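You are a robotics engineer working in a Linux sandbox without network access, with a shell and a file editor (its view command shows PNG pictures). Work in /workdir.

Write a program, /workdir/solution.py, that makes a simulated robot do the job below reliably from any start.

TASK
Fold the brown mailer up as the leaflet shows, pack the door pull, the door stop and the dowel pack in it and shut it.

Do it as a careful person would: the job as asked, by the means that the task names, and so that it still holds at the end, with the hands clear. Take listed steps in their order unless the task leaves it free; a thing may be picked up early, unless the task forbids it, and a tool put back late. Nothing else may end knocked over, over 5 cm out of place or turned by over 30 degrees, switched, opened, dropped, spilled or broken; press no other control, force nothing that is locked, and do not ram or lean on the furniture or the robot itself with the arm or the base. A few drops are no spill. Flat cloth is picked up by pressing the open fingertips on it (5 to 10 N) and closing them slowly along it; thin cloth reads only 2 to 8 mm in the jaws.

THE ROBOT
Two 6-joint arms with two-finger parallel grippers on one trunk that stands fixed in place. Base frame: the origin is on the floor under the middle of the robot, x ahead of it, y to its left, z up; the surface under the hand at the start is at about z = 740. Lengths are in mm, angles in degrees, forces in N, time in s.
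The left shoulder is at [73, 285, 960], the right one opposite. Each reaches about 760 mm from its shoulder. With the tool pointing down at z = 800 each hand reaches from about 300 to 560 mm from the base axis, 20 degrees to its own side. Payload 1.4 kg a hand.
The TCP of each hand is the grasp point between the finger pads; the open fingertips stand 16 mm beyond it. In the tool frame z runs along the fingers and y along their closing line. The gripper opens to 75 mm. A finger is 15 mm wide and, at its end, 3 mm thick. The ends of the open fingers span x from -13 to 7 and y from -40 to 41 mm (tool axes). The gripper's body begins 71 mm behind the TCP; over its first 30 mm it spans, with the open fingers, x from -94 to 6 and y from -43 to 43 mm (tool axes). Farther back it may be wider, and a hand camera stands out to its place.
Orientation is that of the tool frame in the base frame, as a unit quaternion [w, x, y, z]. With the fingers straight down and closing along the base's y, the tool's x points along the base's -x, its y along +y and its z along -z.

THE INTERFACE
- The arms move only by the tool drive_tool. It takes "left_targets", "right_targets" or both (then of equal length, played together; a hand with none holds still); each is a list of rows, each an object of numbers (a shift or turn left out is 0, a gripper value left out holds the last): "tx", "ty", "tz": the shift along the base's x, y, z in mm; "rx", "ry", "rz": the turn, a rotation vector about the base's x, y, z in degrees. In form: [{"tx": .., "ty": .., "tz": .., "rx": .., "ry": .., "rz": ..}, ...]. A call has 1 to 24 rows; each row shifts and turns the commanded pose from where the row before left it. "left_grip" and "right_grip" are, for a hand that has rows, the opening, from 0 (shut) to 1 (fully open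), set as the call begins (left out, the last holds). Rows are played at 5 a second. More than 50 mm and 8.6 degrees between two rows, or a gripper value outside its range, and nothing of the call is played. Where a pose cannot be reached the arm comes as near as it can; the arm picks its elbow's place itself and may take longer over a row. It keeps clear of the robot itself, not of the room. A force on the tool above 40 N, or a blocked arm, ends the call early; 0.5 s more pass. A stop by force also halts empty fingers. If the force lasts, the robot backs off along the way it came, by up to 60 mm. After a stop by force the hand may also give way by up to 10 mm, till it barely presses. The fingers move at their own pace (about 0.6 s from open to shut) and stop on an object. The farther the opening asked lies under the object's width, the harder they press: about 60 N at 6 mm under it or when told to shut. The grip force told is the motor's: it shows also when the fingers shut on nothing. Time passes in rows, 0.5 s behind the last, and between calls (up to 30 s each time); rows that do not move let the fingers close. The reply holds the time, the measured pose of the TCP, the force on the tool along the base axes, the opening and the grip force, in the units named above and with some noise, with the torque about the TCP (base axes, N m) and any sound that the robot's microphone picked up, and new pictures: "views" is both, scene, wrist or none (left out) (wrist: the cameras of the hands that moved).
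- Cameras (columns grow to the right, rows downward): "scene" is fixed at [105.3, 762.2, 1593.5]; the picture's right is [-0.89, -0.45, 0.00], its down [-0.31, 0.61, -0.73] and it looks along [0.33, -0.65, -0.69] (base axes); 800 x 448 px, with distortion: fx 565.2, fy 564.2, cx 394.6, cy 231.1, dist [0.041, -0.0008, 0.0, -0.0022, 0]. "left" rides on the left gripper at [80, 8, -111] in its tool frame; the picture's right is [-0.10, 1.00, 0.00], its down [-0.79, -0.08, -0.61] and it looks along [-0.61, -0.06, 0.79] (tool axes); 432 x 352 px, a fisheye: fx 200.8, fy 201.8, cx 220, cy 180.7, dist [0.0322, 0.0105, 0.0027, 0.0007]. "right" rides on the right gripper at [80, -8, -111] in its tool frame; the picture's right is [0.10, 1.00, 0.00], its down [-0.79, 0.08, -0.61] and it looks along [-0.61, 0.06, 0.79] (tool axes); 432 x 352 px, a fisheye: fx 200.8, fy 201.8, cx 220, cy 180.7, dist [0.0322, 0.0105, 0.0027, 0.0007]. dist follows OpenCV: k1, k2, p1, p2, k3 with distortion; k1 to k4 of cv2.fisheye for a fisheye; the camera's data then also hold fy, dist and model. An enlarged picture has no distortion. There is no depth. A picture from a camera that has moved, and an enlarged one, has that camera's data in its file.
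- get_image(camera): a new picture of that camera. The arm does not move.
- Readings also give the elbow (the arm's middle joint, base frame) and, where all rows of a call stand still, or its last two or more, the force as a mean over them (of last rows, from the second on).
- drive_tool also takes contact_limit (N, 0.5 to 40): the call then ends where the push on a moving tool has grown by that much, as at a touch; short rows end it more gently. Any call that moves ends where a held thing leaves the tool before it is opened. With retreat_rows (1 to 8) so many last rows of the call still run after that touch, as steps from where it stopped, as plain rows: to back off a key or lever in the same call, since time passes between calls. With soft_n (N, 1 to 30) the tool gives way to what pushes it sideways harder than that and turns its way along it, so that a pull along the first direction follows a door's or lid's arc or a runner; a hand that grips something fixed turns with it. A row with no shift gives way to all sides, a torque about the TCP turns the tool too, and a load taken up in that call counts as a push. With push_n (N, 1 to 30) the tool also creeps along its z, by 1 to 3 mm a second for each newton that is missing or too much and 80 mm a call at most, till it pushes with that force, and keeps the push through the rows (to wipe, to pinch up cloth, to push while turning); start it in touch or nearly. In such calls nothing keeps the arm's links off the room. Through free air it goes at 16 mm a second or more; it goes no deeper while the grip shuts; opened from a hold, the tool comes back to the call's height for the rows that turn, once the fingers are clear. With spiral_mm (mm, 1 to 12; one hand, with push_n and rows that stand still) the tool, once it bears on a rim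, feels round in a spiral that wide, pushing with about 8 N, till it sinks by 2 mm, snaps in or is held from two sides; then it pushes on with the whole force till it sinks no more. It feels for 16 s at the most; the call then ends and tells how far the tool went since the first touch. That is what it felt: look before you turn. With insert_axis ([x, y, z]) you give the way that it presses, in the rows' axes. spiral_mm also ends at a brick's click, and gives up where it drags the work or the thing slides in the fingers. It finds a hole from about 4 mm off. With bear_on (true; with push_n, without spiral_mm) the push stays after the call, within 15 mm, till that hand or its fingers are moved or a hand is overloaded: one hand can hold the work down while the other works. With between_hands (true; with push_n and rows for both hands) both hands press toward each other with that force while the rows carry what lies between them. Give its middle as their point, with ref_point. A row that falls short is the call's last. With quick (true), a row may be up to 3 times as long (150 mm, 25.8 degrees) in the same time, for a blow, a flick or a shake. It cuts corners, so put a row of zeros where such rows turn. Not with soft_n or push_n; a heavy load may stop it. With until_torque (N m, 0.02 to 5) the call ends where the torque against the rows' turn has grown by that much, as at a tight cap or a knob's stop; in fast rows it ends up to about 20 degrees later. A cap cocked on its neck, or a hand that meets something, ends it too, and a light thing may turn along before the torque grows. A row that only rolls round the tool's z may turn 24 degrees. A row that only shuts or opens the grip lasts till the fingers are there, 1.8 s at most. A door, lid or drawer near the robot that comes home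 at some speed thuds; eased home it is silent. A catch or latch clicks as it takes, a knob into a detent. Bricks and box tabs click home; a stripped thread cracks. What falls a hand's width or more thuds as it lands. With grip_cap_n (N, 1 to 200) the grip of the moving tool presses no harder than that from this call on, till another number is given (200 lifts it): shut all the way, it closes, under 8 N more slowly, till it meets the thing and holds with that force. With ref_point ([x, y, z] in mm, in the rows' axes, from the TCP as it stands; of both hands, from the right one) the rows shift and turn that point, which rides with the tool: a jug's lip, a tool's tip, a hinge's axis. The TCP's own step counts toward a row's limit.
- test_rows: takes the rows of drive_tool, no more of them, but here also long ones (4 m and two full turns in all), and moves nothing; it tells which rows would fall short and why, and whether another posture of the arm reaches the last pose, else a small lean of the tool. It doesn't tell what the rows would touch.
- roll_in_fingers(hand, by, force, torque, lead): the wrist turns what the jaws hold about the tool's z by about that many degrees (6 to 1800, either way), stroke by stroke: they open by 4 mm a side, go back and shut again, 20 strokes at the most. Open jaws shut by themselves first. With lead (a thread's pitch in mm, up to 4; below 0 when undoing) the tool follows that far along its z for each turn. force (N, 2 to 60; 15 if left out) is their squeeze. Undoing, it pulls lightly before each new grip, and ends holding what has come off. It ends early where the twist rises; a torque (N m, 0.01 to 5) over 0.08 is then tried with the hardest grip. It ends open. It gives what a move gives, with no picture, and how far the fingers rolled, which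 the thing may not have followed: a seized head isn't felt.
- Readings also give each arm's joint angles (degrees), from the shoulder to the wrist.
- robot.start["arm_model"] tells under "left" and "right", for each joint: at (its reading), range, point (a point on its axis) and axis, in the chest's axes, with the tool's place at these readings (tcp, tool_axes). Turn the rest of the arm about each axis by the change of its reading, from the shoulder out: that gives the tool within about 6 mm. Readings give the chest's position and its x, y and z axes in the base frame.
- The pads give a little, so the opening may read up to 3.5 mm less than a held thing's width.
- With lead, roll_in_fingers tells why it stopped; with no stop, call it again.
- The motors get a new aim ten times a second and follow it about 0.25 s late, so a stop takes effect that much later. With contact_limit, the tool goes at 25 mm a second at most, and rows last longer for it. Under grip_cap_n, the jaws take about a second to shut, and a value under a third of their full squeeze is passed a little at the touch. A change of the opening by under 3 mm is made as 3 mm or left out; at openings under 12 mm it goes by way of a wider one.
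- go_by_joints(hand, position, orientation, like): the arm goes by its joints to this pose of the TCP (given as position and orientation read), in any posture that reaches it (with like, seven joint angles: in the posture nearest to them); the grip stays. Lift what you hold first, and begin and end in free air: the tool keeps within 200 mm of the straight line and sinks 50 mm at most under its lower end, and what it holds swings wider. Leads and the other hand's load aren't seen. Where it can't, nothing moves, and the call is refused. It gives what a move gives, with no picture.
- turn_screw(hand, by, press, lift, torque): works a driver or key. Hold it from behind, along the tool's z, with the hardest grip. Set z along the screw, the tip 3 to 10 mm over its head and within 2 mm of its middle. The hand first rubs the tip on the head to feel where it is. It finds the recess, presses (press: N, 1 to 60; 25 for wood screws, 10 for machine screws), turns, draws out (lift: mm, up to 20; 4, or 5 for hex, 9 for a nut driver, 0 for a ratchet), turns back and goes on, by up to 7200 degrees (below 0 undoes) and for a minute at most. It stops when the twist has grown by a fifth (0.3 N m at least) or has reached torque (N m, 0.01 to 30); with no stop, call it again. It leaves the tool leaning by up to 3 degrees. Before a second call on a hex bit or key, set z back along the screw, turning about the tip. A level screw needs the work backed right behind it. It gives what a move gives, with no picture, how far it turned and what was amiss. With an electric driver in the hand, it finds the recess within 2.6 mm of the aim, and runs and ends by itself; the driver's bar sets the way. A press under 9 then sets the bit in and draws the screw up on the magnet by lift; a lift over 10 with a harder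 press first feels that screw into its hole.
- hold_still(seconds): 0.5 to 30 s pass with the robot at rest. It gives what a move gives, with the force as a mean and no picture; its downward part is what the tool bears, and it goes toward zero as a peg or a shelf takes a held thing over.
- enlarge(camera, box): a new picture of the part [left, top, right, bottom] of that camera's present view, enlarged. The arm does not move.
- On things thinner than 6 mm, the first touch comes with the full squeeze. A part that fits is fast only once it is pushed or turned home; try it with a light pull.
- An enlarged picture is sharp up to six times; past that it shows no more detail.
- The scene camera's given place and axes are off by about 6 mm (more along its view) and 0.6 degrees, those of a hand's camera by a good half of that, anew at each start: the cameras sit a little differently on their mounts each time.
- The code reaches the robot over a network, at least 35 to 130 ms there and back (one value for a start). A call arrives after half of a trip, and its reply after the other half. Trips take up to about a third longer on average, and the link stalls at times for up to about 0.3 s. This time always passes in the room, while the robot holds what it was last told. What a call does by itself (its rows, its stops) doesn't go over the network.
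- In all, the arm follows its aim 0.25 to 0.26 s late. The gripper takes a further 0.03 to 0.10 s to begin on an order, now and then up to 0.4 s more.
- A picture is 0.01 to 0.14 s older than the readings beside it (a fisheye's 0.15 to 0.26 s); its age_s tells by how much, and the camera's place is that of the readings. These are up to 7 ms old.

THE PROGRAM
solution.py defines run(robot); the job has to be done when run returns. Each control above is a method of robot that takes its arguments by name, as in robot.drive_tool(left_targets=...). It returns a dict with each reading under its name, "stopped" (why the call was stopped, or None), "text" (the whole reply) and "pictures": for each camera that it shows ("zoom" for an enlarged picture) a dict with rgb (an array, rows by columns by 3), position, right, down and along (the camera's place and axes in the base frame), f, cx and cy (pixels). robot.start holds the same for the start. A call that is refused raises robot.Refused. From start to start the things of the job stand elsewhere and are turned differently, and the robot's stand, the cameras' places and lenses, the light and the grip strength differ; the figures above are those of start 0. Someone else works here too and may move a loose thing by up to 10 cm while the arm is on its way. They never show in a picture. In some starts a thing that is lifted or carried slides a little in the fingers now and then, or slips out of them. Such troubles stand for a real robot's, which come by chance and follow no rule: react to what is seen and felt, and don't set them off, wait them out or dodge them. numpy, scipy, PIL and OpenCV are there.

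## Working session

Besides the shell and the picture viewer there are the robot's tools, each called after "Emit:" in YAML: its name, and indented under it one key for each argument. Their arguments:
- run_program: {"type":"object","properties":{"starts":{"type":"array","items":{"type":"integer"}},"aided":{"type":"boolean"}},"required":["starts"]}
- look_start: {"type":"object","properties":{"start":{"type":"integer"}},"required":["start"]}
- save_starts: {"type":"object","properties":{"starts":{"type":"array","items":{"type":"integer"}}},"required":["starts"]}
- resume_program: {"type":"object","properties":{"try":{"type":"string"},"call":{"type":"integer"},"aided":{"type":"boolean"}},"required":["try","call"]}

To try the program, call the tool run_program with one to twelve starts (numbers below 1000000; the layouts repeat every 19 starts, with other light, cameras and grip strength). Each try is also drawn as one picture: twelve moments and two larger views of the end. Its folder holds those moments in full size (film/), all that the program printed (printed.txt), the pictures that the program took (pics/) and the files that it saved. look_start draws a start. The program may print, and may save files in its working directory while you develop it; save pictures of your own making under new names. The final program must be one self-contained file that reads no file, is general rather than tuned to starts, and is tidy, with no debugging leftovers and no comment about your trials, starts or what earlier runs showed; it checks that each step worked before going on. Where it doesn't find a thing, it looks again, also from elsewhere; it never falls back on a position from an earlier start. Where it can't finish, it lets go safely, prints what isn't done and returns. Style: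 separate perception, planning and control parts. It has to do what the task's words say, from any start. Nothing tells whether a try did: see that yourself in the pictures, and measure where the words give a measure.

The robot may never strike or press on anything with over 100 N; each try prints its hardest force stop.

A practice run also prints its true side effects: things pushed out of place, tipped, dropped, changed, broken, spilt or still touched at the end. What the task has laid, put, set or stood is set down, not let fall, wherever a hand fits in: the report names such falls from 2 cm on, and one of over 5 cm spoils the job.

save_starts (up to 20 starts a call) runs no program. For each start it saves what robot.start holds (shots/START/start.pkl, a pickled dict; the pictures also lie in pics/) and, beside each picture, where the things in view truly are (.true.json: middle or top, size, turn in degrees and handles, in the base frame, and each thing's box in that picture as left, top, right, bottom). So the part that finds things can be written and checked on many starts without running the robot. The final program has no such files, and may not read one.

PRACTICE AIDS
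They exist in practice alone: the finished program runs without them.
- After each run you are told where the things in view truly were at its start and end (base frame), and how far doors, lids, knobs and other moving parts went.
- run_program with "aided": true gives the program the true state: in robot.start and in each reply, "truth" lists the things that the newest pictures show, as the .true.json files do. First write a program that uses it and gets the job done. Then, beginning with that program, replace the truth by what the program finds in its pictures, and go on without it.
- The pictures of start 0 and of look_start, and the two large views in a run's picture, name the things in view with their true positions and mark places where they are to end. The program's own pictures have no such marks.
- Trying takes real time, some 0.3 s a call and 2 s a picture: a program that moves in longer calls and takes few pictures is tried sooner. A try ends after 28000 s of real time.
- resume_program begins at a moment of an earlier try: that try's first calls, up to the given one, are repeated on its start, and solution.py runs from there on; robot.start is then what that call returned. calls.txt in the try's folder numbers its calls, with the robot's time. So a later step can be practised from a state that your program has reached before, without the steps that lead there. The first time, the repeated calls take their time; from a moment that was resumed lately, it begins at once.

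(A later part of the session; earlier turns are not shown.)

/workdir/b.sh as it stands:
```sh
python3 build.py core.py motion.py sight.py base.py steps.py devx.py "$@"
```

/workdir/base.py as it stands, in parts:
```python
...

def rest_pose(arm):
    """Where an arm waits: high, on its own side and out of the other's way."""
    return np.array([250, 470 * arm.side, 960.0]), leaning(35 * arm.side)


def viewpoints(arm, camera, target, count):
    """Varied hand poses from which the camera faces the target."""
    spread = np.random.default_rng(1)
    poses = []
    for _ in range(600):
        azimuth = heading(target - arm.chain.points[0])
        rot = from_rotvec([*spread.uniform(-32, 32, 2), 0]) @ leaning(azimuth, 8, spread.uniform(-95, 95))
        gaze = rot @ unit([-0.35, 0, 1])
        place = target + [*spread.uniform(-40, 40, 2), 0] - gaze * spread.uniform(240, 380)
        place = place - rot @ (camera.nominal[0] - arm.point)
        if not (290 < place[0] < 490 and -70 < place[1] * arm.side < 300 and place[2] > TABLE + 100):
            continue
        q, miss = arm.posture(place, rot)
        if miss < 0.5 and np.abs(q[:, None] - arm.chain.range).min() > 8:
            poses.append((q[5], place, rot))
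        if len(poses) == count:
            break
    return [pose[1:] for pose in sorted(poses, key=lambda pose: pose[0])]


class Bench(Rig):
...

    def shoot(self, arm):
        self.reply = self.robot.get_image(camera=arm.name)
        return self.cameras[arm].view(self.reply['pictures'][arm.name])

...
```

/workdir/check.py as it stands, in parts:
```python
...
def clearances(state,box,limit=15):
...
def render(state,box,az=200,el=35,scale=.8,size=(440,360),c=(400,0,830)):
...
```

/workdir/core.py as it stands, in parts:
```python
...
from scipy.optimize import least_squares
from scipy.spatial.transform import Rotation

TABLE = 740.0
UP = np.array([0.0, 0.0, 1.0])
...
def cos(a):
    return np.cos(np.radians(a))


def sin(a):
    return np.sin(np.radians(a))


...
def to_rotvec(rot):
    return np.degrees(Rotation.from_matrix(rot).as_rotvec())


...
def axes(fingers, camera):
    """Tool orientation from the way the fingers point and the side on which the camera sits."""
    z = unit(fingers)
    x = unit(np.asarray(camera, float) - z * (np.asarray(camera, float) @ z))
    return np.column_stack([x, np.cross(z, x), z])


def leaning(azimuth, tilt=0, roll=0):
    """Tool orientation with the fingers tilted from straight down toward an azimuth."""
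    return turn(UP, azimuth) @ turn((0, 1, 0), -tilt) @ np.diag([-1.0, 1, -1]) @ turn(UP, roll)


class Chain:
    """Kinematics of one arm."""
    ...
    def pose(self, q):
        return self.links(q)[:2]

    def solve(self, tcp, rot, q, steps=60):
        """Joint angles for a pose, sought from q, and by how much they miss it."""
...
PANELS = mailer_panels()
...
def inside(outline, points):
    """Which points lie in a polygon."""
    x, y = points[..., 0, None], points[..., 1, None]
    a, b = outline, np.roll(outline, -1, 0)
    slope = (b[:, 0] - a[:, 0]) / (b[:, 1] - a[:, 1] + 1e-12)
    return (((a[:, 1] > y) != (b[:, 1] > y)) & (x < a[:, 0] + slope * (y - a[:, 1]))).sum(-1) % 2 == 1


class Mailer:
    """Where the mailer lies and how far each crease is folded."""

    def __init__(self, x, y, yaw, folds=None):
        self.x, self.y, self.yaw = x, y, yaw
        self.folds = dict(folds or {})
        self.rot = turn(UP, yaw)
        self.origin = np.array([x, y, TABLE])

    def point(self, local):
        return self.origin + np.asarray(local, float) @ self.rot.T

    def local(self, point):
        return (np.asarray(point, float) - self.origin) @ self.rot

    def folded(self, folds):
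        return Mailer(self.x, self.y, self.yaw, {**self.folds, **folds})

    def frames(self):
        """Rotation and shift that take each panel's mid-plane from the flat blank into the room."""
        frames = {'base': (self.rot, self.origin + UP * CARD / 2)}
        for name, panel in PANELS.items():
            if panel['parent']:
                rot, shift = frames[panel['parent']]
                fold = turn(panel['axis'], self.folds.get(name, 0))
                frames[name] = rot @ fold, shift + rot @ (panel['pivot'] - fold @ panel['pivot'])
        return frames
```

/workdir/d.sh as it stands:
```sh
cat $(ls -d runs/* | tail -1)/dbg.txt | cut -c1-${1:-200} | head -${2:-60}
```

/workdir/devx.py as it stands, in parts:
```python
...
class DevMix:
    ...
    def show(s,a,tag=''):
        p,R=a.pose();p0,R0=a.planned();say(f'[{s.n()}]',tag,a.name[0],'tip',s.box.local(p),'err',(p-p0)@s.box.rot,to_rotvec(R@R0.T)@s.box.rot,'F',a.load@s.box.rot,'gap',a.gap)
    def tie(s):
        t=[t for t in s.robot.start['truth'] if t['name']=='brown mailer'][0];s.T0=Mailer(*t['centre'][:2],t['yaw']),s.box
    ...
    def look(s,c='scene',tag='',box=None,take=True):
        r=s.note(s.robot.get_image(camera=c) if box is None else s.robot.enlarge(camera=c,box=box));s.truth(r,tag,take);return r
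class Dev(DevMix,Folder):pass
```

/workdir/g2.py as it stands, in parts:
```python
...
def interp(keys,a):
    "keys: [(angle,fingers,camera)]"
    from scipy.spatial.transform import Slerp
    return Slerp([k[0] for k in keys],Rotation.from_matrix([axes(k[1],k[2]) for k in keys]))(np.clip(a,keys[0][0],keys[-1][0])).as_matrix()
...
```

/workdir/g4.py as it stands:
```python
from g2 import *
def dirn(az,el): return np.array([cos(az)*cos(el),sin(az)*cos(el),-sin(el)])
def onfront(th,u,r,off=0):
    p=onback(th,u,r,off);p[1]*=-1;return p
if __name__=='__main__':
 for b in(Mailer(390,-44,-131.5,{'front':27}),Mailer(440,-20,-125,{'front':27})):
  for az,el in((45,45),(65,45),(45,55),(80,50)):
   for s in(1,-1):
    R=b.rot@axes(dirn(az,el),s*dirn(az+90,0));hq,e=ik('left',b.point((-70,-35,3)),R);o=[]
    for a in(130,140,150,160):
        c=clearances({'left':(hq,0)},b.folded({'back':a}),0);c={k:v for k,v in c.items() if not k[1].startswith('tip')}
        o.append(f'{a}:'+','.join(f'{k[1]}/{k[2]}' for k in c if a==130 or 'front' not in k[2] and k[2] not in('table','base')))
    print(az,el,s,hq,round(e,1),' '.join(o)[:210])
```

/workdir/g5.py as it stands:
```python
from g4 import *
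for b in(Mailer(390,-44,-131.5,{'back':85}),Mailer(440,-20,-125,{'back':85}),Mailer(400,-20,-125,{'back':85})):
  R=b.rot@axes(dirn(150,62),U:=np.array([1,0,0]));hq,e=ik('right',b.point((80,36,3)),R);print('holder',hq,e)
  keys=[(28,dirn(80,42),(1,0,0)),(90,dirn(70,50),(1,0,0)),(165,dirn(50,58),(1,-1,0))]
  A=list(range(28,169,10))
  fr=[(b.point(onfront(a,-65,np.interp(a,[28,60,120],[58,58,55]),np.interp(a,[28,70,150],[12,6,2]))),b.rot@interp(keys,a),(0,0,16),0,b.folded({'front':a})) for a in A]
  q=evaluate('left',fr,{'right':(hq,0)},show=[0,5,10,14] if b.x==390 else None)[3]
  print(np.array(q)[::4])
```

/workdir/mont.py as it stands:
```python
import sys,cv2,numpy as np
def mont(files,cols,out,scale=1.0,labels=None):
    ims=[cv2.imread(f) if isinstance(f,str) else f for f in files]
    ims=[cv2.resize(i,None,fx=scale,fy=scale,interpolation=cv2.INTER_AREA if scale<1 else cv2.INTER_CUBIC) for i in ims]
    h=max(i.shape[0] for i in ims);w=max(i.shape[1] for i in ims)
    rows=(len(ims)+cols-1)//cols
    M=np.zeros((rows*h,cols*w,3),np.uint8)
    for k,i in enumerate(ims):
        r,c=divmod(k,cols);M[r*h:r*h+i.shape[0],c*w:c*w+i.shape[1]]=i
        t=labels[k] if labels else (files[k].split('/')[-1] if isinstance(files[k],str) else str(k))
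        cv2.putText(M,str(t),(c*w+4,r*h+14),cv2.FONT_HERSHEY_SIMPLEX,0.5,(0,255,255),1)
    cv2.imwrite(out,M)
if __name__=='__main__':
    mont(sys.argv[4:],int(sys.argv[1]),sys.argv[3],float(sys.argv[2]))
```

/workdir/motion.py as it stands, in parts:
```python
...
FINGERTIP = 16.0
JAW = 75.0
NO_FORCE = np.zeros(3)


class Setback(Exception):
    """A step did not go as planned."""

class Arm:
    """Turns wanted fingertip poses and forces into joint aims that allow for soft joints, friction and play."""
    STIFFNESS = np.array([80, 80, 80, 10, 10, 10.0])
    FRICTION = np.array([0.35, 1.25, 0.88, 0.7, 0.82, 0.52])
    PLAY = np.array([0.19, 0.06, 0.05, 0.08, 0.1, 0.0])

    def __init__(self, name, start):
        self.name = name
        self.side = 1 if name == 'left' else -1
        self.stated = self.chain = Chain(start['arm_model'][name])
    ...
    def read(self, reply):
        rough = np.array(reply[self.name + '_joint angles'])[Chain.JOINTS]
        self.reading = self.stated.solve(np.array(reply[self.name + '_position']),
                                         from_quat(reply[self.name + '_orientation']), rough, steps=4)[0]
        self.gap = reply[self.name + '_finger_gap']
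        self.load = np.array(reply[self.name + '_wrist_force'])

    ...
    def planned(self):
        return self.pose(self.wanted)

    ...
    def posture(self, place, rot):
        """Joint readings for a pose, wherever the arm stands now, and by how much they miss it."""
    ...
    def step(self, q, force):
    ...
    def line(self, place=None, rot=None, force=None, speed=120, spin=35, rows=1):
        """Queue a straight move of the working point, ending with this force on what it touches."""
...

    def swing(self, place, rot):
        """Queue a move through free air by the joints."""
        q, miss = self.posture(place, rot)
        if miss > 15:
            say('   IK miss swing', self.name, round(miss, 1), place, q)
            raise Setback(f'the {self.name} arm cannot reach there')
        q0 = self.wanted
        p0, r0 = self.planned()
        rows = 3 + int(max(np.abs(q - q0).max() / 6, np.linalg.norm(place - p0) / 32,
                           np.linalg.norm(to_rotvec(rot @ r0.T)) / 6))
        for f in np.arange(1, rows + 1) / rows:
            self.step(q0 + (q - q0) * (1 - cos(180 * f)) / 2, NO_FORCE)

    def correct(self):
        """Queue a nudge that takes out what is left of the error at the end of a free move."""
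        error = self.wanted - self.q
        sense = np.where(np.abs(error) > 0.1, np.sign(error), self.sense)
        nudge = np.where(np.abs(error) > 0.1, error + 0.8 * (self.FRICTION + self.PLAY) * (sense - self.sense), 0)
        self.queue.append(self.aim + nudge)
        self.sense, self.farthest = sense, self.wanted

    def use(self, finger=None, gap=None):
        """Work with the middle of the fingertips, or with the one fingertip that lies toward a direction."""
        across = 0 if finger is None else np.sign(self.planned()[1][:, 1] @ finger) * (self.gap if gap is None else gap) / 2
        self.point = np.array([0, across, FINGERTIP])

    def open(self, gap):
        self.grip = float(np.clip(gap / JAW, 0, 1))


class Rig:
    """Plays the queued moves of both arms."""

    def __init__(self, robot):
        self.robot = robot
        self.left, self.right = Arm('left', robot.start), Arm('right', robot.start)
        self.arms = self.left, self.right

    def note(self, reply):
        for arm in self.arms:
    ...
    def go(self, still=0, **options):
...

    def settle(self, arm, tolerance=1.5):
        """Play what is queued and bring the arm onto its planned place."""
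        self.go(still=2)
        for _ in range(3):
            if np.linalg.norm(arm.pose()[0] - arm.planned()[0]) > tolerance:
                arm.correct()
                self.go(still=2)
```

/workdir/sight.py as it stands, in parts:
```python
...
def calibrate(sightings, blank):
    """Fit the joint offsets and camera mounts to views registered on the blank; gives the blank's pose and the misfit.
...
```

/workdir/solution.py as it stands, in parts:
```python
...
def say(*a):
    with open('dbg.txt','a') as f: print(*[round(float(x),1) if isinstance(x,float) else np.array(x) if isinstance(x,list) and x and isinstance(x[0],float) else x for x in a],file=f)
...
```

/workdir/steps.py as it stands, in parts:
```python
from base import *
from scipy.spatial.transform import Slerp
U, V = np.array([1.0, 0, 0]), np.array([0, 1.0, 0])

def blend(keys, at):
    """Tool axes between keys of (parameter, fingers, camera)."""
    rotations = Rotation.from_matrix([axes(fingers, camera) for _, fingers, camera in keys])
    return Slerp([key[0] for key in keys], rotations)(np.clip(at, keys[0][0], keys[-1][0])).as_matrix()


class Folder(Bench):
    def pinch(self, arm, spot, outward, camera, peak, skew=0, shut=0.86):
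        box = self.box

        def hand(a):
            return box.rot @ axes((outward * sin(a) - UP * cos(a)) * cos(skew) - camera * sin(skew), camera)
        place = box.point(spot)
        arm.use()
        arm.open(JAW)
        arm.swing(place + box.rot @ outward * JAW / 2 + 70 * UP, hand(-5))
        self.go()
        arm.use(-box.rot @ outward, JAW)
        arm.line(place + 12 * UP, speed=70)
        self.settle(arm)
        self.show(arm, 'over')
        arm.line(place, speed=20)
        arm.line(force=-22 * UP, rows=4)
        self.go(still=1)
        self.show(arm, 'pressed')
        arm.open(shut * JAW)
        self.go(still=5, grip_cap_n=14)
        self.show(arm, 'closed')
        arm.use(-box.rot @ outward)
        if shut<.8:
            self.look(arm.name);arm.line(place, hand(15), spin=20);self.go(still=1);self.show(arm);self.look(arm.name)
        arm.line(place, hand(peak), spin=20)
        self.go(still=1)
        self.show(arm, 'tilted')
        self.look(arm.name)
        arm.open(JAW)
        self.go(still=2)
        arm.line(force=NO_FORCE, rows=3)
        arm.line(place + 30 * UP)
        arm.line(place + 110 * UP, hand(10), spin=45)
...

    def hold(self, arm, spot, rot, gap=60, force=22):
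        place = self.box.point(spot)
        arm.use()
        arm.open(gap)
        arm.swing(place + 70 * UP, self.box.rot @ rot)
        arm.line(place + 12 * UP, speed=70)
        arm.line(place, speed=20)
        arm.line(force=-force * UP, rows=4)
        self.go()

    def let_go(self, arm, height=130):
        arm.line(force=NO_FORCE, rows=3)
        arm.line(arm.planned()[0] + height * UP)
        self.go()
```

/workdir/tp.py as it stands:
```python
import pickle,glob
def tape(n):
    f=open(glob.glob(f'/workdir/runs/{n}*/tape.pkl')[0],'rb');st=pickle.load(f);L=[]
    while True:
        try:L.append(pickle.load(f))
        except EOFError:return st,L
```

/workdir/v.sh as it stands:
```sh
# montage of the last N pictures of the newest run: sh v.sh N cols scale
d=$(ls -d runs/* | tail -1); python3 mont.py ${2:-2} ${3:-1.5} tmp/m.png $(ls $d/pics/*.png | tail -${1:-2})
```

```bash
cd /workdir && sed -i 's/dirn(150,62)/dirn(155,70)/; s/(80,36,3)/(80,40,3)/; s/(28,dirn(80,42)/(28,dirn(68,44)/; s/(90,dirn(70,50)/(90,dirn(62,50)/' g5.py && python3 g5.py | grep -A1 holder && cat > x4.py <<'EOF'
def onback(th,u,r,off=0):
    return np.array([u,64,1.5])+np.array([0,cos(th),sin(th)])*r+np.array([0,sin(th),-cos(th)])*off
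def onfront(th,u,r,off=0): return onback(th,u,r,off)*[1,-1,1]
def dirn(az,el): return np.array([cos(az)*cos(el),sin(az)*cos(el),-sin(el)])
def run(robot):
    H=Dev(robot);L,R=H.arms
    H.calibrate();H.tie();H.look('scene',take=False)
    H.pinch(R,np.array([50,-64,3]),-V,U,60);H.look('right')
    R.use();R.swing(H.box.point((116,60,140)),H.box.rot@axes(-UP,U));H.go()
    H.pinch(R,np.array([118,62.5,3]),V,U,60,shut=.72);H.look("right",take=False)
    b=H.box
    keys=[(17,(-.9,-.1,-.42),(0,-1,.1)),(45,(-.9,-.25,-.3),(0,-.7,.7)),(70,(-.8,-.45,-.35),(0,-.9,.45)),(110,(-.5,-.5,-.7),(0,-1,-.1)),(160,(-.2,-.1,-1),(0,-1,0))]
    P=lambda a,u=65:(b.point(onback(a,u,np.interp(a,[42,63,85,110],[208,125,90,58]),np.interp(a,[17,45,70,150],[24,12,8,3]))),b.rot@blend(keys,a))
    R.use();R.open(0);p,r=P(17,135);R.swing(p+120*UP,r);H.go(grip_cap_n=200)
    H.hold(L,(-25,-36,3),axes(dirn(80,50),U),gap=0,force=18);H.show(L);H.look('right');b=H.box
    R.line(p);R.line(*P(17),speed=60);H.go(still=1,grip_cap_n=200);H.show(R);H.look('right')
    a0=17
    for top in(67,92,122,142,162):
        for a in range(a0+5,top+1,5):
            R.line(*P(a),force=b.rot@np.array([0,-sin(a),cos(a)])*np.interp(a,[40,110,140,160],[1,3,4,7]))
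        a0=top;H.go(still=1);H.show(R,top);H.look('right',take=False)
    H.show(L)
    for a in range(157,70,-10):R.line(b.point(onback(a,65,60,8)),b.rot@blend(keys,a),force=NO_FORCE)
    R.line(R.planned()[0]+b.rot@np.array([120,40,60]));H.go(still=1);H.look('right');H.let_go(L);H.look('left')
EOF
sh b.sh x4.py 033_start13:71
```

```text
holder [ 32.7  28.  126.6   5.6  93.1 -17.7] 0.0009236389103499533
miss 0.0 margin 12 J3@0 l/f-/front -1@0 | r/plate/right wing -1@0 | r/plate/lid -0@0 | r/plate/back 1@0 | r/plate/right back ear 2@0 | l/f+/front 5@0 | l/f-/left front ear 6@0
--
holder [ 30.3  37.2 109.9  12.9  90.1 -26.1] 0.00242284473368463
miss 0.0 margin 15 J3@0 l/f-/front -1@0 | r/plate/right wing -1@0 | r/plate/lid -0@0 | r/plate/back 1@0 | r/plate/right back ear 2@0 | l/f+/front 5@0 | l/f-/left front ear 6@0
--
holder [ 33.5  31.9 119.7   8.5  91.2 -23.1] 0.029922335455687024
miss 0.0 margin 5 J3@0 l/f-/front -1@0 | r/plate/right wing -1@0 | r/plate/lid -0@0 | r/plate/back 1@0 | r/plate/right back ear 2@0 | l/f+/front 5@0 | l/f-/left front ear 6@0
```

Emit:
resume_program:
  try: "033_start13"
  call: 71
  aided: true

```text
start 13: the program crashed; ended at 181 s after 16 calls; force stops 0; side effects: fittings left front ear is still touched; picture: runs/035_start13/film.png
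truly, at the start (base frame, mm): brown mailer middle [391.0, -43.0, 741.0], turned -131.0 degrees; door pull middle [493.0, 400.0, 748.0], turned -93.0 degrees; brown mailer inside top [394.0, -46.0, 743.0], turned -131.0 degrees; door stop middle [296.0, -409.0, 748.0], turned -58.0 degrees; dowel pack middle [652.0, -384.0, 748.0], turned -60.0 degrees; brown mailer front wall middle [315.0, 23.0, 741.0], turned to 0.0 degrees (shut 90.0, open 0.0); brown mailer right front ear middle [228.0, -78.0, 741.0], turned to -0.0 degrees (shut 90.0, open 0.0); brown mailer right wall top middle [268.0, -182.0, 741.0], turned to 0.0 degrees (shut 90.0, open 0.0); brown mailer right outer wall middle [295.0, -152.0, 741.0], turned to 0.0 degrees (shut 90.0, open 0.0); brown mailer right inner wall middle [242.0, -211.0, 741.0], turned to 0.0 degrees (shut 90.0, open 0.0); brown mailer left front ear middle [405.0, 123.0, 741.0], turned to -0.0 degrees (shut 90.0, open 0.0); brown mailer right back ear middle [377.0, -209.0, 741.0], turned to 0.0 degrees (shut 90.0, open 0.0); brown mailer left outer wall middle [486.0, 66.0, 741.0], turned to 0.0 degrees (shut 90.0, open 0.0); brown mailer back wall middle [466.0, -109.0, 741.0], turned to -0.0 degrees (shut 90.0, open 0.0); brown mailer right lid wing middle [458.0, -268.0, 741.0], turned to 0.0 degrees (shut 90.0, open 0.0); brown mailer left wall top middle [513.0, 96.0, 741.0], turned to 0.0 degrees (shut 90.0, open 0.0)
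truly, at the end (base frame, mm): brown mailer middle [385.0, -189.0, 742.0], turned -122.0 degrees; door pull middle [493.0, 400.0, 748.0], turned -93.0 degrees; brown mailer inside top [388.0, -191.0, 743.0], turned -122.0 degrees; door stop middle [304.0, -488.0, 748.0], turned -58.0 degrees; brown mailer left front ear middle [371.0, -23.0, 741.0], turned to -0.1 degrees (shut 90.0, open 0.0); brown mailer right outer wall middle [308.0, -312.0, 741.0], turned to 0.0 degrees (shut 90.0, open 0.0); brown mailer left outer wall middle [461.0, -66.0, 742.0], turned to -0.0 degrees (shut 90.0, open 0.0); brown mailer right wall top middle [288.0, -346.0, 742.0], turned to 0.0 degrees (shut 90.0, open 0.0); brown mailer left wall top middle [482.0, -32.0, 742.0], turned to -0.0 degrees (shut 90.0, open 0.0); brown mailer right front ear middle [230.0, -251.0, 742.0], turned to 0.0 degrees (shut 90.0, open 0.0); brown mailer right back ear middle [398.0, -354.0, 750.0], turned to -0.4 degrees (shut 90.0, open 0.0); brown mailer left inner wall middle [503.0, 2.0, 742.0], turned to -0.0 degrees (shut 90.0, open 0.0); brown mailer front wall middle [299.0, -136.0, 742.0], turned to 0.0 degrees (shut 90.0, open 0.0); brown mailer back wall middle [469.0, -241.0, 751.0], turned to 15.0 degrees (shut 90.0, open 0.0); brown mailer right inner wall middle [267.0, -380.0, 742.0], turned to 0.0 degrees (shut 90.0, open 0.0); brown mailer left back ear middle [538.0, -127.0, 751.0], turned to 0.0 degrees (shut 90.0, open 0.0)
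truly, parts that move: brown mailer front wall turns from 90 (shut) to 0 (open) degrees: 0 at the start, 0 to 27.8 on the way, 0 at the end; brown mailer right front ear turns from 90 (shut) to 0 (open) degrees: -0 at the start, -0 to -0 on the way, 0 at the end; brown mailer right wall top turns from 90 (shut) to 0 (open) degrees: 0 at the start, 0 to 0 on the way, 0 at the end; brown mailer right outer wall turns from 90 (shut) to 0 (open) degrees: 0 at the start, 0 to 0 on the way, 0 at the end; brown mailer right inner wall turns from 90 (shut) to 0 (open) degrees: 0 at the start, 0 to 0 on the way, 0 at the end; brown mailer left front ear turns from 90 (shut) to 0 (open) degrees: -0 at the start, -1.8 to -0 on the way, -0.1 at the end; brown mailer right back ear turns from 90 (shut) to 0 (open) degrees: 0 at the start, -0.4 to 0 on the way, -0.4 at the end; brown mailer left outer wall turns from 90 (shut) to 0 (open) degrees: 0 at the start, 0 to 0 on the way, -0 at the end
Traceback (most recent call last):
  File "solution.py", line 823, in run
    def run(robot): _run(Tape(robot))
                    ~~~~^^^^^^^^^^^^^
  File "solution.py", line 798, in run
    R.line(R.planned()[0]+b.rot@np.array([120,40,60]));H.go(still=1);H.look('right');H.let_go(L);H.look('left')
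    ~~~~~~^^^^^^^^^^^^^^^^^^^^^^^^^^^^^^^^^^^^^^^^^^^^
  File "solution.py", line 288, in line
    raise Setback(f'the {self.name} arm cannot reach there')
<run_path>.Setback: the right arm cannot reach there
```

```bash
cd /workdir && sh d.sh 260; sh v.sh 8 4 0.8
```

```text
--- live after call 71
[71]  TRUTH 392 -46 z760 yaw -131.5 tilt 17 back=17 front=28 lid=-1
[74]  l tip [-22.7 -36.   -2.8] err [ 2.3  0.1 -5.8] [-0.6 -0.5 -0.4] F [-1.  -2.2 19.6] gap 0.0
[75]  TRUTH 381 -189 z755 yaw -122.5 tilt 12 back=19 front=12 lid=-1
   IK miss right 7.9 [ 573.3 -388.9  779.4] [-27.7  94.1  12.1  73.9  26.1   2.9]
[76]  r tip [ 63.7 263.4  40. ] err [-0.4 -2.9  0.4] [-0.8  0.3 -0.5] F [ 0.8 -3.8  0.1] gap 0.0
[77]  TRUTH 383 -190 z742 yaw -122.5 tilt 0 back=13 lid=-2 Rwing=-2
   IK miss right 5.4 [ 569.9 -386.2  789.4] [-27.7  93.4  12.1  76.2  25.8   4.7]
   IK miss right 10.8 [ 569.2 -386.3  799.2] [-27.8  92.7  12.1  78.4  25.5   6.5]
   IK miss right 6.2 [ 564.6 -382.6  808.8] [-27.8  92.   12.1  80.9  25.1   8. ]
   IK miss right 12.4 [ 563.5 -382.6  818.4] [-27.9  91.4  12.1  83.4  24.7   9.5]
   IK miss right 6.4 [ 557.9 -378.2  827.6] [-27.9  90.9  12.1  86.2  24.4  10.6]
   IK miss right 12.7 [ 556.2 -378.   836.8] [-28.   89.6  13.7  88.   23.9  11.9]
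   IK miss right 6.4 [ 550.1 -373.   845.5] [-28.   86.6  18.9  88.   23.5  13.1]
   IK miss right 13.0 [ 547.5 -372.5  854.4] [-28.   84.1  23.3  88.   23.1  14.6]
   IK miss right 6.7 [ 541.3 -367.   862.2] [-28.   81.3  28.2  88.   22.6  15.8]
   IK miss right 13.7 [ 537.5 -366.1  870.8] [-28.   78.8  32.5  88.   22.1  17.3]
   IK miss right 10.7 [ 515.1 -351.8  871.2] [-27.7  74.3  43.5  88.   22.3  14. ]
   IK miss right 10.2 [ 494.3 -338.6  867.6] [-27.   71.1  50.8  88.   23.9   7.4]
   IK miss right 9.2 [ 475.1 -326.3  860.7] [-26.1  69.2  56.2  88.   25.6   1.3]
   IK miss right 7.6 [ 457.6 -315.1  851. ] [-25.2  68.4  60.2  88.   27.3  -4.4]
   IK miss right 8.0 [ 445.3 -307.3  847.4] [-24.3  67.3  62.8  88.   29.   -8.5]
[78] 67 r tip [ 62.2 109.2 102.4] err [-1.1 -4.4 -3.6] [-0.7 -0.2  0.2] F [ 1.   2.4 -1. ] gap 0.0
[79]  TRUTH 383 -190 z742 yaw -122.5 tilt 0 back=15 lid=-2 Rwing=-2
   IK miss right 6.2 [ 434.8 -300.6  844.3] [-23.3  66.2  64.5  88.   31.2 -11.3]
[80] 92 r tip [65.8 53.6 84.1] err [  0.6 -11.9   1.4] [-3.1 -1.   0.6] F [-0.4  3.4 -1.5] gap 0.0
[81]  TRUTH 383 -190 z742 yaw -122.5 tilt 0 back=15 lid=-2 Rwing=-2
[82] 122 r tip [68.6 18.6 51.3] err [  3.4 -16.4  -1.9] [-3.6 -1.3  0.9] F [-0.1  2.7 -0.8] gap 0.0
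[83]  TRUTH 383 -190 z742 yaw -122.5 tilt 0 back=15
[84] 142 r tip [72.7 -0.4 34.1] err [  7.5 -18.6  -5.9] [-3.3 -1.9  0.8] F [-0.5  1.9 -2. ] gap 0.0
[85]  TRUTH 383 -190 z742 yaw -122.5 tilt 0 back=15
[86] 162 r tip [ 77.5 -12.2  11.9] err [ 12.3 -19.7 -10.4] [-2.8 -2.9  0.8] F [-0.4  1.4 -0.7] gap 0.0
[87]  TRUTH 383 -190 z742 yaw -122.5 tilt 0 back=15
[87]  l tip [-154.4 -104.7   -3.2] err [ 2.1 -1.3 -6.2] [-0.7 -0.4 -0.4] F [-2.  -3.  20.6] gap 0.0
   IK miss right 6.3 [ 407.4 -330.5  818.2] [-27.7  67.8  66.2  88.   37.5 -17.6]
   IK miss right 14.7 [ 402.2 -350.9  828.2] [-30.3  65.4  67.8  88.   39.  -18.1]
   IK miss right 23.7 [ 397.1 -371.4  838.2] [-32.9  63.1  69.   88.   40.5 -18.4]
```

View /workdir/tmp/m.png

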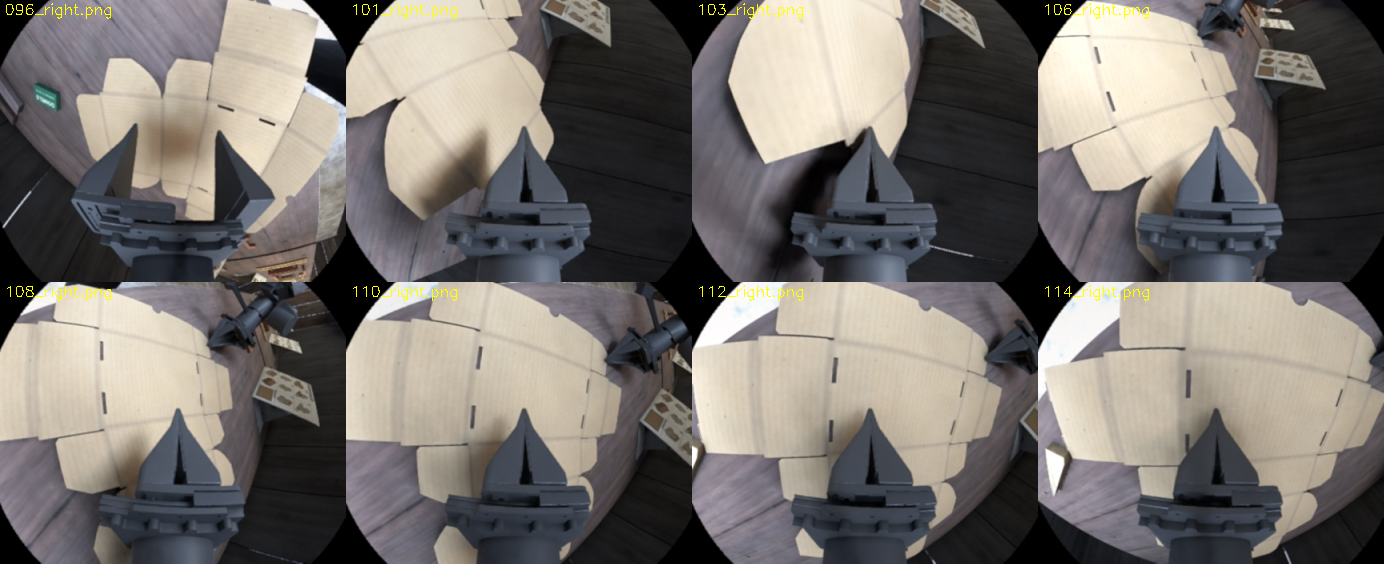

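```bash
cd /workdir && python3 - <<'EOF'
s=open('core.py').read()
s=s.replace("from scipy.spatial.transform import Rotation\n","from scipy.spatial import cKDTree\nfrom scipy.spatial.transform import Rotation, Slerp\n")
s=s.replace('''def leaning(azimuth''','''def slope(azimuth, dip):
    """Direction toward an azimuth and down by an angle."""
    return np.array([cos(azimuth) * cos(dip), sin(azimuth) * cos(dip), -sin(dip)])


def leaning(azimuth''')
s=s.replace('''class Mailer:
''','''def fill(outline, step):
    """Points that cover a polygon and its rim."""
    low, high = outline.min(0), outline.max(0)
    grid = np.stack(np.meshgrid(*[np.arange(a + step / 2, b, step) for a, b in zip(low, high)]), -1).reshape(-1, 2)
    rim = [np.linspace(a, b, 1 + int(np.linalg.norm(b - a) / step), endpoint=False)
           for a, b in zip(outline, np.roll(outline, -1, 0))]
    points = np.vstack([grid[inside(outline, grid)], *rim])
    return np.c_[points, np.zeros(len(points))]


SURFACES = {name: fill(panel['outline'], 9) for name, panel in PANELS.items()}


class Mailer:
''')
s+='''
    def cloud(self):
        return np.vstack([SURFACES[name] @ rot.T + shift for name, (rot, shift) in self.frames().items()])
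'''
open('core.py','w').write(s)

s=open('motion.py').read()
s=s.replace('''class Arm:
''','''def hand_spheres(gap):
    """Centres, in the tool frame, and radii of spheres that cover the gripper and its camera."""
    spheres = [(x, s * (gap / 2 + r / 2), FINGERTIP - h, r) for s in (1, -1)
               for h, back, r in ((4, -4, 4), (12, -10, 4), (22, -17, 5), (36, -30, 8), (52, -48, 11), (64, -70, 12))
               for x in np.linspace(back, 6.5 - r, 1 + int((6.5 - back) / (1.6 * r)))]
    wide = max(41, gap / 2 + 22) - 12
    spheres += [(x, y, -70, 14) for x in np.linspace(-82, -6, 5) for y in np.linspace(-wide, wide, 5)]
    spheres += [(-44, 0, z, 38) for z in (-100, -130, -160)] + [(x, 0, -128, 12) for x in (10, 30, 50)]
    return np.array(spheres + [(88, 0, -120, 26)])


class Arm:
''')
old=s[s.index("    def swing(self, place, rot):"):s.index("    def correct(self):")]
s=s.replace(old,'''    def spheres(self, q):
        """Centres and radii of spheres that cover the arm from the elbow on."""
        tcp, rot, points, directions = self.chain.links(q)
        hand = hand_spheres(self.gap if self.grip is None else max(self.gap, self.grip * JAW))
        links = np.r_[np.linspace(points[2], points[3], 9), [points[4], points[4] - 28 * directions[4]]]
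        return np.r_[tcp + hand[:, :3] @ rot.T, links], np.r_[hand[:, 3], np.full(len(links), 38)]

    def route(self, stations):
        """Postures, a row apart, of an eased move by the joints through some postures."""
        stations = np.array([self.wanted, *stations])
        poses = [self.pose(q) for q in stations]
        rows = [0.01 + max(np.abs(qb - qa).max() / 6, np.linalg.norm(b[0] - a[0]) / 32,
                           np.linalg.norm(to_rotvec(b[1] @ a[1].T)) / 6)
                for qa, qb, a, b in zip(stations, stations[1:], poses, poses[1:])]
        marks, count = np.r_[0, np.cumsum(rows)], 3 + int(sum(rows))
        at = marks[-1] * (1 - cos(180 * np.arange(1, count + 1) / count)) / 2
        return np.stack([np.interp(at, marks, joint) for joint in stations.T], 1)

''')
s=s.replace('''    def settle(self, arm''','''    def obstacles(self):
        return np.zeros((1, 3))

    def travel(self, arm, place, rot):
        """Queue a move through free air, by the first of some ways that keeps clear of everything."""
        goal, miss = arm.posture(place, rot)
        if miss > 15:
            say('   IK miss travel', arm.name, round(miss, 1), place, goal)
            raise Setback(f'the {arm.name} arm cannot reach there')
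        other = self.left if arm is self.right else self.right
        things, (centres, radii) = cKDTree(self.obstacles()), other.spheres(other.wanted)

        def room(q):
            points, sizes = arm.spheres(q)
            shelf = np.hypot(np.maximum(points[:, 0] - SHELF[0], 0), np.maximum(points[:, 2] - SHELF[1], 0))
            arms = (np.linalg.norm(points[:, None] - centres, axis=-1) - radii).min(1) - 20
            return (np.min([things.query(points)[0], points[:, 2] - TABLE, shelf, arms], 0) - sizes).min()

        def raised(q, height, back):
            p, r = arm.pose(q)
            return arm.solve(p + height * UP - back * r[:, 2], r, q)[0]

        ends = room(arm.wanted), room(goal)
        home = arm.posture(*rest_pose(arm))[0]
        ways = [[]] + [[raised(arm.wanted, *a), *via, raised(goal, *b)] for via in ([], [home])
                       for a in ESCAPES for b in ESCAPES]
        best = None
        for way in sorted(ways, key=lambda way: np.abs(np.diff([arm.wanted, *way, goal], axis=0)).max(1).sum()):
            route = arm.route([*way, goal])
            places = np.array([arm.pose(q)[0] for q in route])
            wanted = np.minimum(30, np.minimum(ends[0] + 0.2 * np.linalg.norm(places - arm.planned()[0], axis=1),
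                                               ends[1] + 0.2 * np.linalg.norm(places - place, axis=1)))
            lack = max(need - room(q) for need, q in zip(wanted, route))
            best = (lack, route) if best is None or lack < best[0] else best
            if lack < 3:
                break
        if best[0] >= 3 or min(ends) < 3: say('   TRAVEL', arm.name, 'lack', best[0], 'ends', *ends)
        for q in best[1]:
            arm.step(q, NO_FORCE)

    def settle(self, arm''')
s=s.replace("NO_FORCE = np.zeros(3)\n","NO_FORCE = np.zeros(3)\nSHELF = 162, 852\nESCAPES = (0, 0), (60, 0), (130, 0), (210, 0), (20, 70), (90, 90)\n")
s=s.replace('''class Rig:
''','''def rest_pose(arm):
    """Where an arm waits: high, on its own side and out of the other's way."""
    return np.array([250, 470 * arm.side, 960.0]), leaning(35 * arm.side)


class Rig:
''')
open('motion.py','w').write(s)

s=open('base.py').read()
s=s[:s.index("def rest_pose")]+s[s.index("def viewpoints"):]
s=s.replace("arm.swing(","self.travel(arm, ")
s=s.replace("    def shoot(self, arm):","""    def obstacles(self):
        return np.zeros((1, 3)) if self.box is None else self.box.cloud()

    def shoot(self, arm):""")
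open('base.py','w').write(s)
s=open('steps.py').read().replace("arm.swing(","self.travel(arm, ").replace("from scipy.spatial.transform import Slerp\n","")
s=s.replace("""        self.travel(arm, place + 70 * UP, self.box.rot @ rot)
""","""        self.travel(arm, place + height * UP, self.box.rot @ rot)
""").replace("gap=60, force=22):","gap=0, force=18, height=50):")
s=s.replace("""        if shut<.8:
            self.look(arm.name);arm.line(place, hand(15), spin=20);self.go(still=1);self.show(arm);self.look(arm.name)
""","")
open('steps.py','w').write(s)
EOF
cat > x4.py <<'EOF'
def onback(th,u,r,off=0):
    return np.array([u,64,1.5])+np.array([0,cos(th),sin(th)])*r+np.array([0,sin(th),-cos(th)])*off
def onfront(th,u,r,off=0): return onback(th,u,r,off)*[1,-1,1]
def run(robot):
    H=Dev(robot);L,R=H.arms
    H.calibrate();H.tie();H.look('scene',take=False)
    H.pinch(R,np.array([50,-64,3]),-V,U,60);H.look('right')
    H.pinch(R,np.array([118,62.5,3]),V,U,60,shut=.72);H.look("right",take=False)
    H.box=b=H.box.folded({'back':18,'front':50})
    keys=[(17,(-.9,-.1,-.42),(0,-1,.1)),(45,(-.9,-.25,-.3),(0,-.7,.7)),(70,(-.8,-.45,-.35),(0,-.9,.45)),(110,(-.5,-.5,-.7),(0,-1,-.1)),(160,(-.2,-.1,-1),(0,-1,0))]
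    P=lambda a,u=65:(b.point(onback(a,u,np.interp(a,[42,63,85,110],[208,125,90,58]),np.interp(a,[17,45,70,150],[24,12,8,3]))),b.rot@blend(keys,a))
    R.use();R.open(0);p,r=P(17,135);H.travel(R,p+120*UP,r);H.go(grip_cap_n=200)
    H.hold(L,(-25,-36,3),axes(slope(80,50),U),height=130);H.show(L);H.look('right');b=H.box
    R.line(p);R.line(*P(17),speed=60);H.go(still=1,grip_cap_n=200);H.show(R);H.look('right')
    a0=17
    for top in(67,92,122,142,162):
        for a in range(a0+5,top+1,5):
            R.line(*P(a),force=b.rot@np.array([0,-sin(a),cos(a)])*np.interp(a,[40,110,140,160],[1,3,4,7]))
        a0=top;H.go(still=1);H.show(R,top);H.look('right',take=False)
    H.show(L)
    for a in range(157,70,-10):R.line(b.point(onback(a,65,60,8)),b.rot@blend(keys,a),force=NO_FORCE)
    R.line(R.planned()[0]+b.rot@np.array([120,40,60]));H.go(still=1);H.look('right');H.let_go(L);H.look('left')
EOF
sh b.sh x4.py; python3 -c "
import solution" 
```

```text
(no output)
```

Emit:
run_program:
  starts: [13]
  aided: true

```text
start 13: the program ran to its end; ended at 187 s after 87 calls; force stops 0; side effects: none; picture: runs/036_start13/film.png
truly, at the start (base frame, mm): brown mailer middle [391.0, -43.0, 741.0], turned -131.0 degrees; door pull middle [493.0, 400.0, 748.0], turned -93.0 degrees; brown mailer inside top [394.0, -46.0, 743.0], turned -131.0 degrees; door stop middle [296.0, -409.0, 748.0], turned -58.0 degrees; dowel pack middle [652.0, -384.0, 748.0], turned -60.0 degrees; brown mailer front wall middle [315.0, 23.0, 741.0], turned to 0.0 degrees (shut 90.0, open 0.0); brown mailer right front ear middle [228.0, -78.0, 741.0], turned to -0.0 degrees (shut 90.0, open 0.0); brown mailer right wall top middle [268.0, -182.0, 741.0], turned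 to 0.0 degrees (shut 90.0, open 0.0); brown mailer right outer wall middle [295.0, -152.0, 741.0], turned to 0.0 degrees (shut 90.0, open 0.0); brown mailer right inner wall middle [242.0, -211.0, 741.0], turned to 0.0 degrees (shut 90.0, open 0.0); brown mailer left front ear middle [405.0, 123.0, 741.0], turned to -0.0 degrees (shut 90.0, open 0.0); brown mailer right back ear middle [377.0, -209.0, 741.0], turned to 0.0 degrees (shut 90.0, open 0.0); brown mailer left outer wall middle [486.0, 66.0, 741.0], turned to 0.0 degrees (shut 90.0, open 0.0); brown mailer back wall middle [466.0, -109.0, 741.0], turned to -0.0 degrees (shut 90.0, open 0.0); brown mailer right lid wing middle [458.0, -268.0, 741.0], turned to 0.0 degrees (shut 90.0, open 0.0); brown mailer left wall top middle [513.0, 96.0, 741.0], turned to 0.0 degrees (shut 90.0, open 0.0)
truly, at the end (base frame, mm): brown mailer middle [390.0, -45.0, 741.0], turned -130.0 degrees; door pull middle [493.0, 400.0, 748.0], turned -93.0 degrees; brown mailer inside top [393.0, -48.0, 743.0], turned -130.0 degrees; door stop middle [296.0, -409.0, 748.0], turned -58.0 degrees; brown mailer right lid wing middle [401.0, -218.0, 865.0], turned to 0.0 degrees (shut 90.0, open 0.0); brown mailer right back ear middle [363.0, -198.0, 774.0], turned to -1.2 degrees (shut 90.0, open 0.0); brown mailer front wall middle [316.0, 17.0, 758.0], turned to 27.8 degrees (shut 90.0, open 0.0); brown mailer lid middle [481.0, -122.0, 865.0], turned to -4.7 degrees (shut 90.0, open 0.0); brown mailer back wall middle [449.0, -95.0, 775.0], turned to 67.7 degrees (shut 90.0, open 0.0); brown mailer left front ear middle [403.0, 119.0, 758.0], turned to -0.0 degrees (shut 90.0, open 0.0); brown mailer right wall top middle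 [270.0, -186.0, 742.0], turned to 0.6 degrees (shut 90.0, open 0.0); brown mailer right inner wall middle [245.0, -216.0, 742.0], turned to 0.0 degrees (shut 90.0, open 0.0); brown mailer right outer wall middle [296.0, -156.0, 742.0], turned to 0.0 degrees (shut 90.0, open 0.0); brown mailer left lid wing middle [562.0, -27.0, 865.0], turned to 0.0 degrees (shut 90.0, open 0.0); brown mailer left outer wall middle [483.0, 66.0, 742.0], turned to 0.0 degrees (shut 90.0, open 0.0); brown mailer left back ear middle [536.0, 7.0, 774.0], turned to -1.2 degrees (shut 90.0, open 0.0)
truly, parts that move: brown mailer front wall turns from 90 (shut) to 0 (open) degrees: 0 at the start, 0 to 61.6 on the way, 27.8 at the end; brown mailer right front ear turns from 90 (shut) to 0 (open) degrees: -0 at the start, -0 to -0 on the way, -0 at the end; brown mailer right wall top turns from 90 (shut) to 0 (open) degrees: 0 at the start, 0 to 0.6 on the way, 0.6 at the end; brown mailer right outer wall turns from 90 (shut) to 0 (open) degrees: 0 at the start, 0 to 0 on the way, 0 at the end; brown mailer right inner wall turns from 90 (shut) to 0 (open) degrees: 0 at the start, 0 to 0 on the way, 0 at the end; brown mailer left front ear turns from 90 (shut) to 0 (open) degrees: -0 at the start, -0 to -0 on the way, -0 at the end; brown mailer right back ear turns from 90 (shut) to 0 (open) degrees: 0 at the start, -6 to 0 on the way, -1.2 at the end; brown mailer left outer wall turns from 90 (shut) to 0 (open) degrees: 0 at the start, 0 to 0 on the way, 0 at the end
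```

```bash
cd /workdir && sh d.sh 260; sh v.sh 8 4 0.8
```

```text
calibrated 20 0.9 [ 389.8  -44.2 -131.5] [-0.4 -0.1  0.5 -0.5 -0.9  2.8 -3.8 -1.6  1.8  0.1 -0.1  0. ] [-0.8 -0.   1.7 -1.1 -0.6  3.7  0.9 -1.4 -2.7 -0.1 -0.1  0.2]
[46]  TRUTH 390 -44 z741 yaw -131.5 tilt 0 
[50] over r tip [ 51.  -64.1  14.5] err [ 1.  -0.1 -0.5] [ 0.  -0.3  0.2] F [ 0.8 -0.8 -1.7] gap 75.0
[51] pressed r tip [ 52.1 -68.8  -0.7] err [ 2.1 -4.8 -3.7] [-3.4 -0.5  0. ] F [ 1.7  1.8 26.5] gap 74.6
[52] closed r tip [ 52.  -69.3  -0.7] err [ 2.  -5.3 -3.7] [-3.4 -0.5  0. ] F [ 0.5  2.4 27. ] gap 71.3
[53] tilted r tip [ 52.6 -65.4  -2.1] err [ 2.6 -1.4 -5.1] [ 0.9 -0.7  1.5] F [ 1.9 -3.2 22. ] gap 68.9
[54]  TRUTH 389 -43 z742 yaw -131.5 tilt 0 front=62
[57]  TRUTH 389 -43 z742 yaw -131.5 tilt 0 front=28
[60] over r tip [118.2  63.   14.6] err [ 0.2  0.5 -0.4] [ 0.4  0.1 -0.1] F [ 1.7 -1.7  0.7] gap 74.9
[61] pressed r tip [119.3  63.1  -0.3] err [ 1.3  0.6 -3.3] [ 1.9 -0.9 -0.4] F [-0. -6. 24.] gap 74.2
[62] closed r tip [118.4  68.1  -1.3] err [ 0.4  5.6 -4.3] [ 2.5 -0.7 -0.6] F [-0.9 -1.4 24.4] gap 60.3
[63] tilted r tip [118.1  67.    5.8] err [0.1 4.5 2.8] [ 0.9  0.5 -1. ] F [ 3.9  3.3 25.1] gap 60.1
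[64]  TRUTH 390 -45 z742 yaw -131.5 tilt 0 back=64 front=28 Rbe=-6
[67]  TRUTH 389 -45 z760 yaw -130.5 tilt 16 back=17 front=28 lid=-1
[70]  l tip [-23.1 -41.3  -1.9] err [ 1.9 -5.2 -4.9] [-1.5 -0.4 -0.3] F [-0.5 -5.4 23.6] gap 0.0
[71]  TRUTH 388 -45 z741 yaw -130.5 tilt 0 back=17 front=28
[72]  r tip [ 64.8 267.6  39.9] err [-0.2 -2.3  0.6] [ 0.1 -0.1  0.2] F [ 1.2 -3.7  1.7] gap 0.0
[73]  TRUTH 388 -45 z741 yaw -130.5 tilt 0 back=19 front=28 lid=-1
[74] 67 r tip [ 63.8 117.9 106.9] err [-1.2 -0.3 -0.4] [0.1 0.4 0. ] F [ 0.6 -0.8  1. ] gap 0.0
[75]  TRUTH 388 -45 z741 yaw -130.5 tilt 0 back=64 front=28 lid=4
[76] 92 r tip [62.9 68.4 84.4] err [-2.1  0.6  1.7] [0.  0.9 0. ] F [-0.5  3.1 -1.3] gap 0.0
[77]  TRUTH 388 -45 z741 yaw -130.5 tilt 0 back=89 front=28 lid=4
[78] 122 r tip [67.1 26.5 58.2] err [  2.1 -10.8   5. ] [-2.3  0.5  0.5] F [-2.2  2.4  1.6] gap 0.0
[79]  TRUTH 388 -45 z741 yaw -130.5 tilt 0 back=125 front=28 lid=-1
[80] 142 r tip [55.3 19.9 52.2] err [-9.7 -0.5 12.2] [-0.7  3.3  0.1] F [-1.3  4.9  6.4] gap 0.0
[81]  TRUTH 388 -45 z741 yaw -130.5 tilt 0 back=132 front=28 lid=-11
[82] 162 r tip [37.2 15.  46.8] err [-27.8   5.3  24.5] [-2.5  7.4  0.6] F [ 4.4  7.7 15.7] gap 0.0
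[83]  TRUTH 388 -45 z741 yaw -130.5 tilt 0 back=137 front=28 Lbe=-4 lid=-19 Rbe=-4 tuck=1
[83]  l tip [-25.  -39.2  -1.9] err [ 1.9 -5.1 -4.9] [-1.3 -0.7 -0.5] F [-3.3 -5.3 28.4] gap 0.0
[85]  TRUTH 388 -45 z741 yaw -130.5 tilt 0 back=68 front=28 Lbe=-1 Rbe=-1
[87]  TRUTH 389 -46 z741 yaw -130.5 tilt 0 back=68 front=28 lid=-5 Rbe=-1
```

```bash
cd /workdir && python3 - <<'EOF'
import cv2,glob
from mont import mont
d='runs/036_start13/'
f=sorted(glob.glob(d+'film/*'));print(f[-3:])
p=sorted(glob.glob(d+'pics/*right.png'))
ims=[cv2.resize(cv2.imread(x)[100:360,340:660],(432,352)) for x in f[-2:]]+[cv2.imread(x) for x in p[-4:]]
mont(ims,3,'tmp/m.png')
EOF
```

```text
['runs/036_start13/film/09_156s.png', 'runs/036_start13/film/10_174s.png', 'runs/036_start13/film/11_187s.png']
```

View /workdir/tmp/m.png

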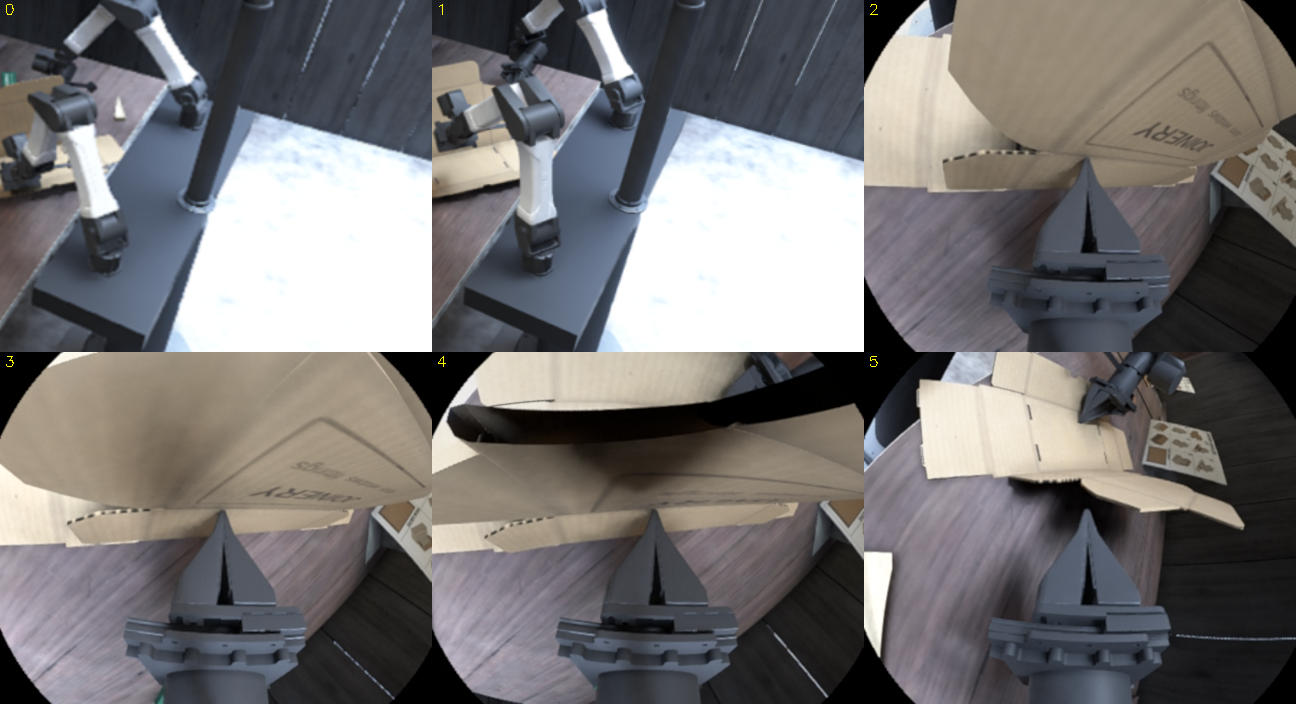

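```bash
cd /workdir && cat > g6.py <<'EOF'
from g4 import *
from tp import tape
st,L=tape('036')
b=Mailer(388,-45,-130.5,{'front':28})
for n,f in((78,{'back':125,'lid':-1}),(80,{'back':132,'lid':-11}),(82,{'back':137,'lid':-19})):
    r=L[n-1][2];s={h:(np.array(r[h+'_joint angles'])[Chain.JOINTS]+np.array(o),0) for h,o in(('left',[-.4,-.1,.5,-.5,-.9,2.8]),('right',[-.8,0,1.7,-1.1,-.6,3.7]))}
    print(n,{'/'.join(k):round(v) for k,v in clearances(s,b.folded(f),22).items() if k[2] in('lid','tuck','left wing','right wing')})
from mont import mont
mont([render(s,b.folded(f),az,el,1.1) for az,el in((-131,5),(49,5),(0,89))],3,'tmp/m.png')
EOF
python3 g6.py
```

```text
78 {'l/J5/tuck': 22, 'r/tip+/lid': -2, 'r/tip+/right wing': 21, 'r/f+/lid': 6, 'r/f+/right wing': 20, 'r/tip-/lid': -2, 'r/tip-/right wing': 17, 'r/f-/lid': 5, 'r/f-/right wing': 15}
80 {'l/J5/tuck': 21, 'r/tip+/lid': -2, 'r/f+/lid': 4, 'r/tip-/lid': -1, 'r/f-/lid': 3, 'r/cam/lid': 16, 'r/cam/tuck': 17, 'r/cam/right wing': 15}
82 {'r/tip+/lid': -2, 'r/f+/lid': 1, 'r/tip-/lid': -1, 'r/f-/lid': 0, 'r/cam/lid': -4, 'r/cam/tuck': -19, 'r/cam/right wing': 8}
```

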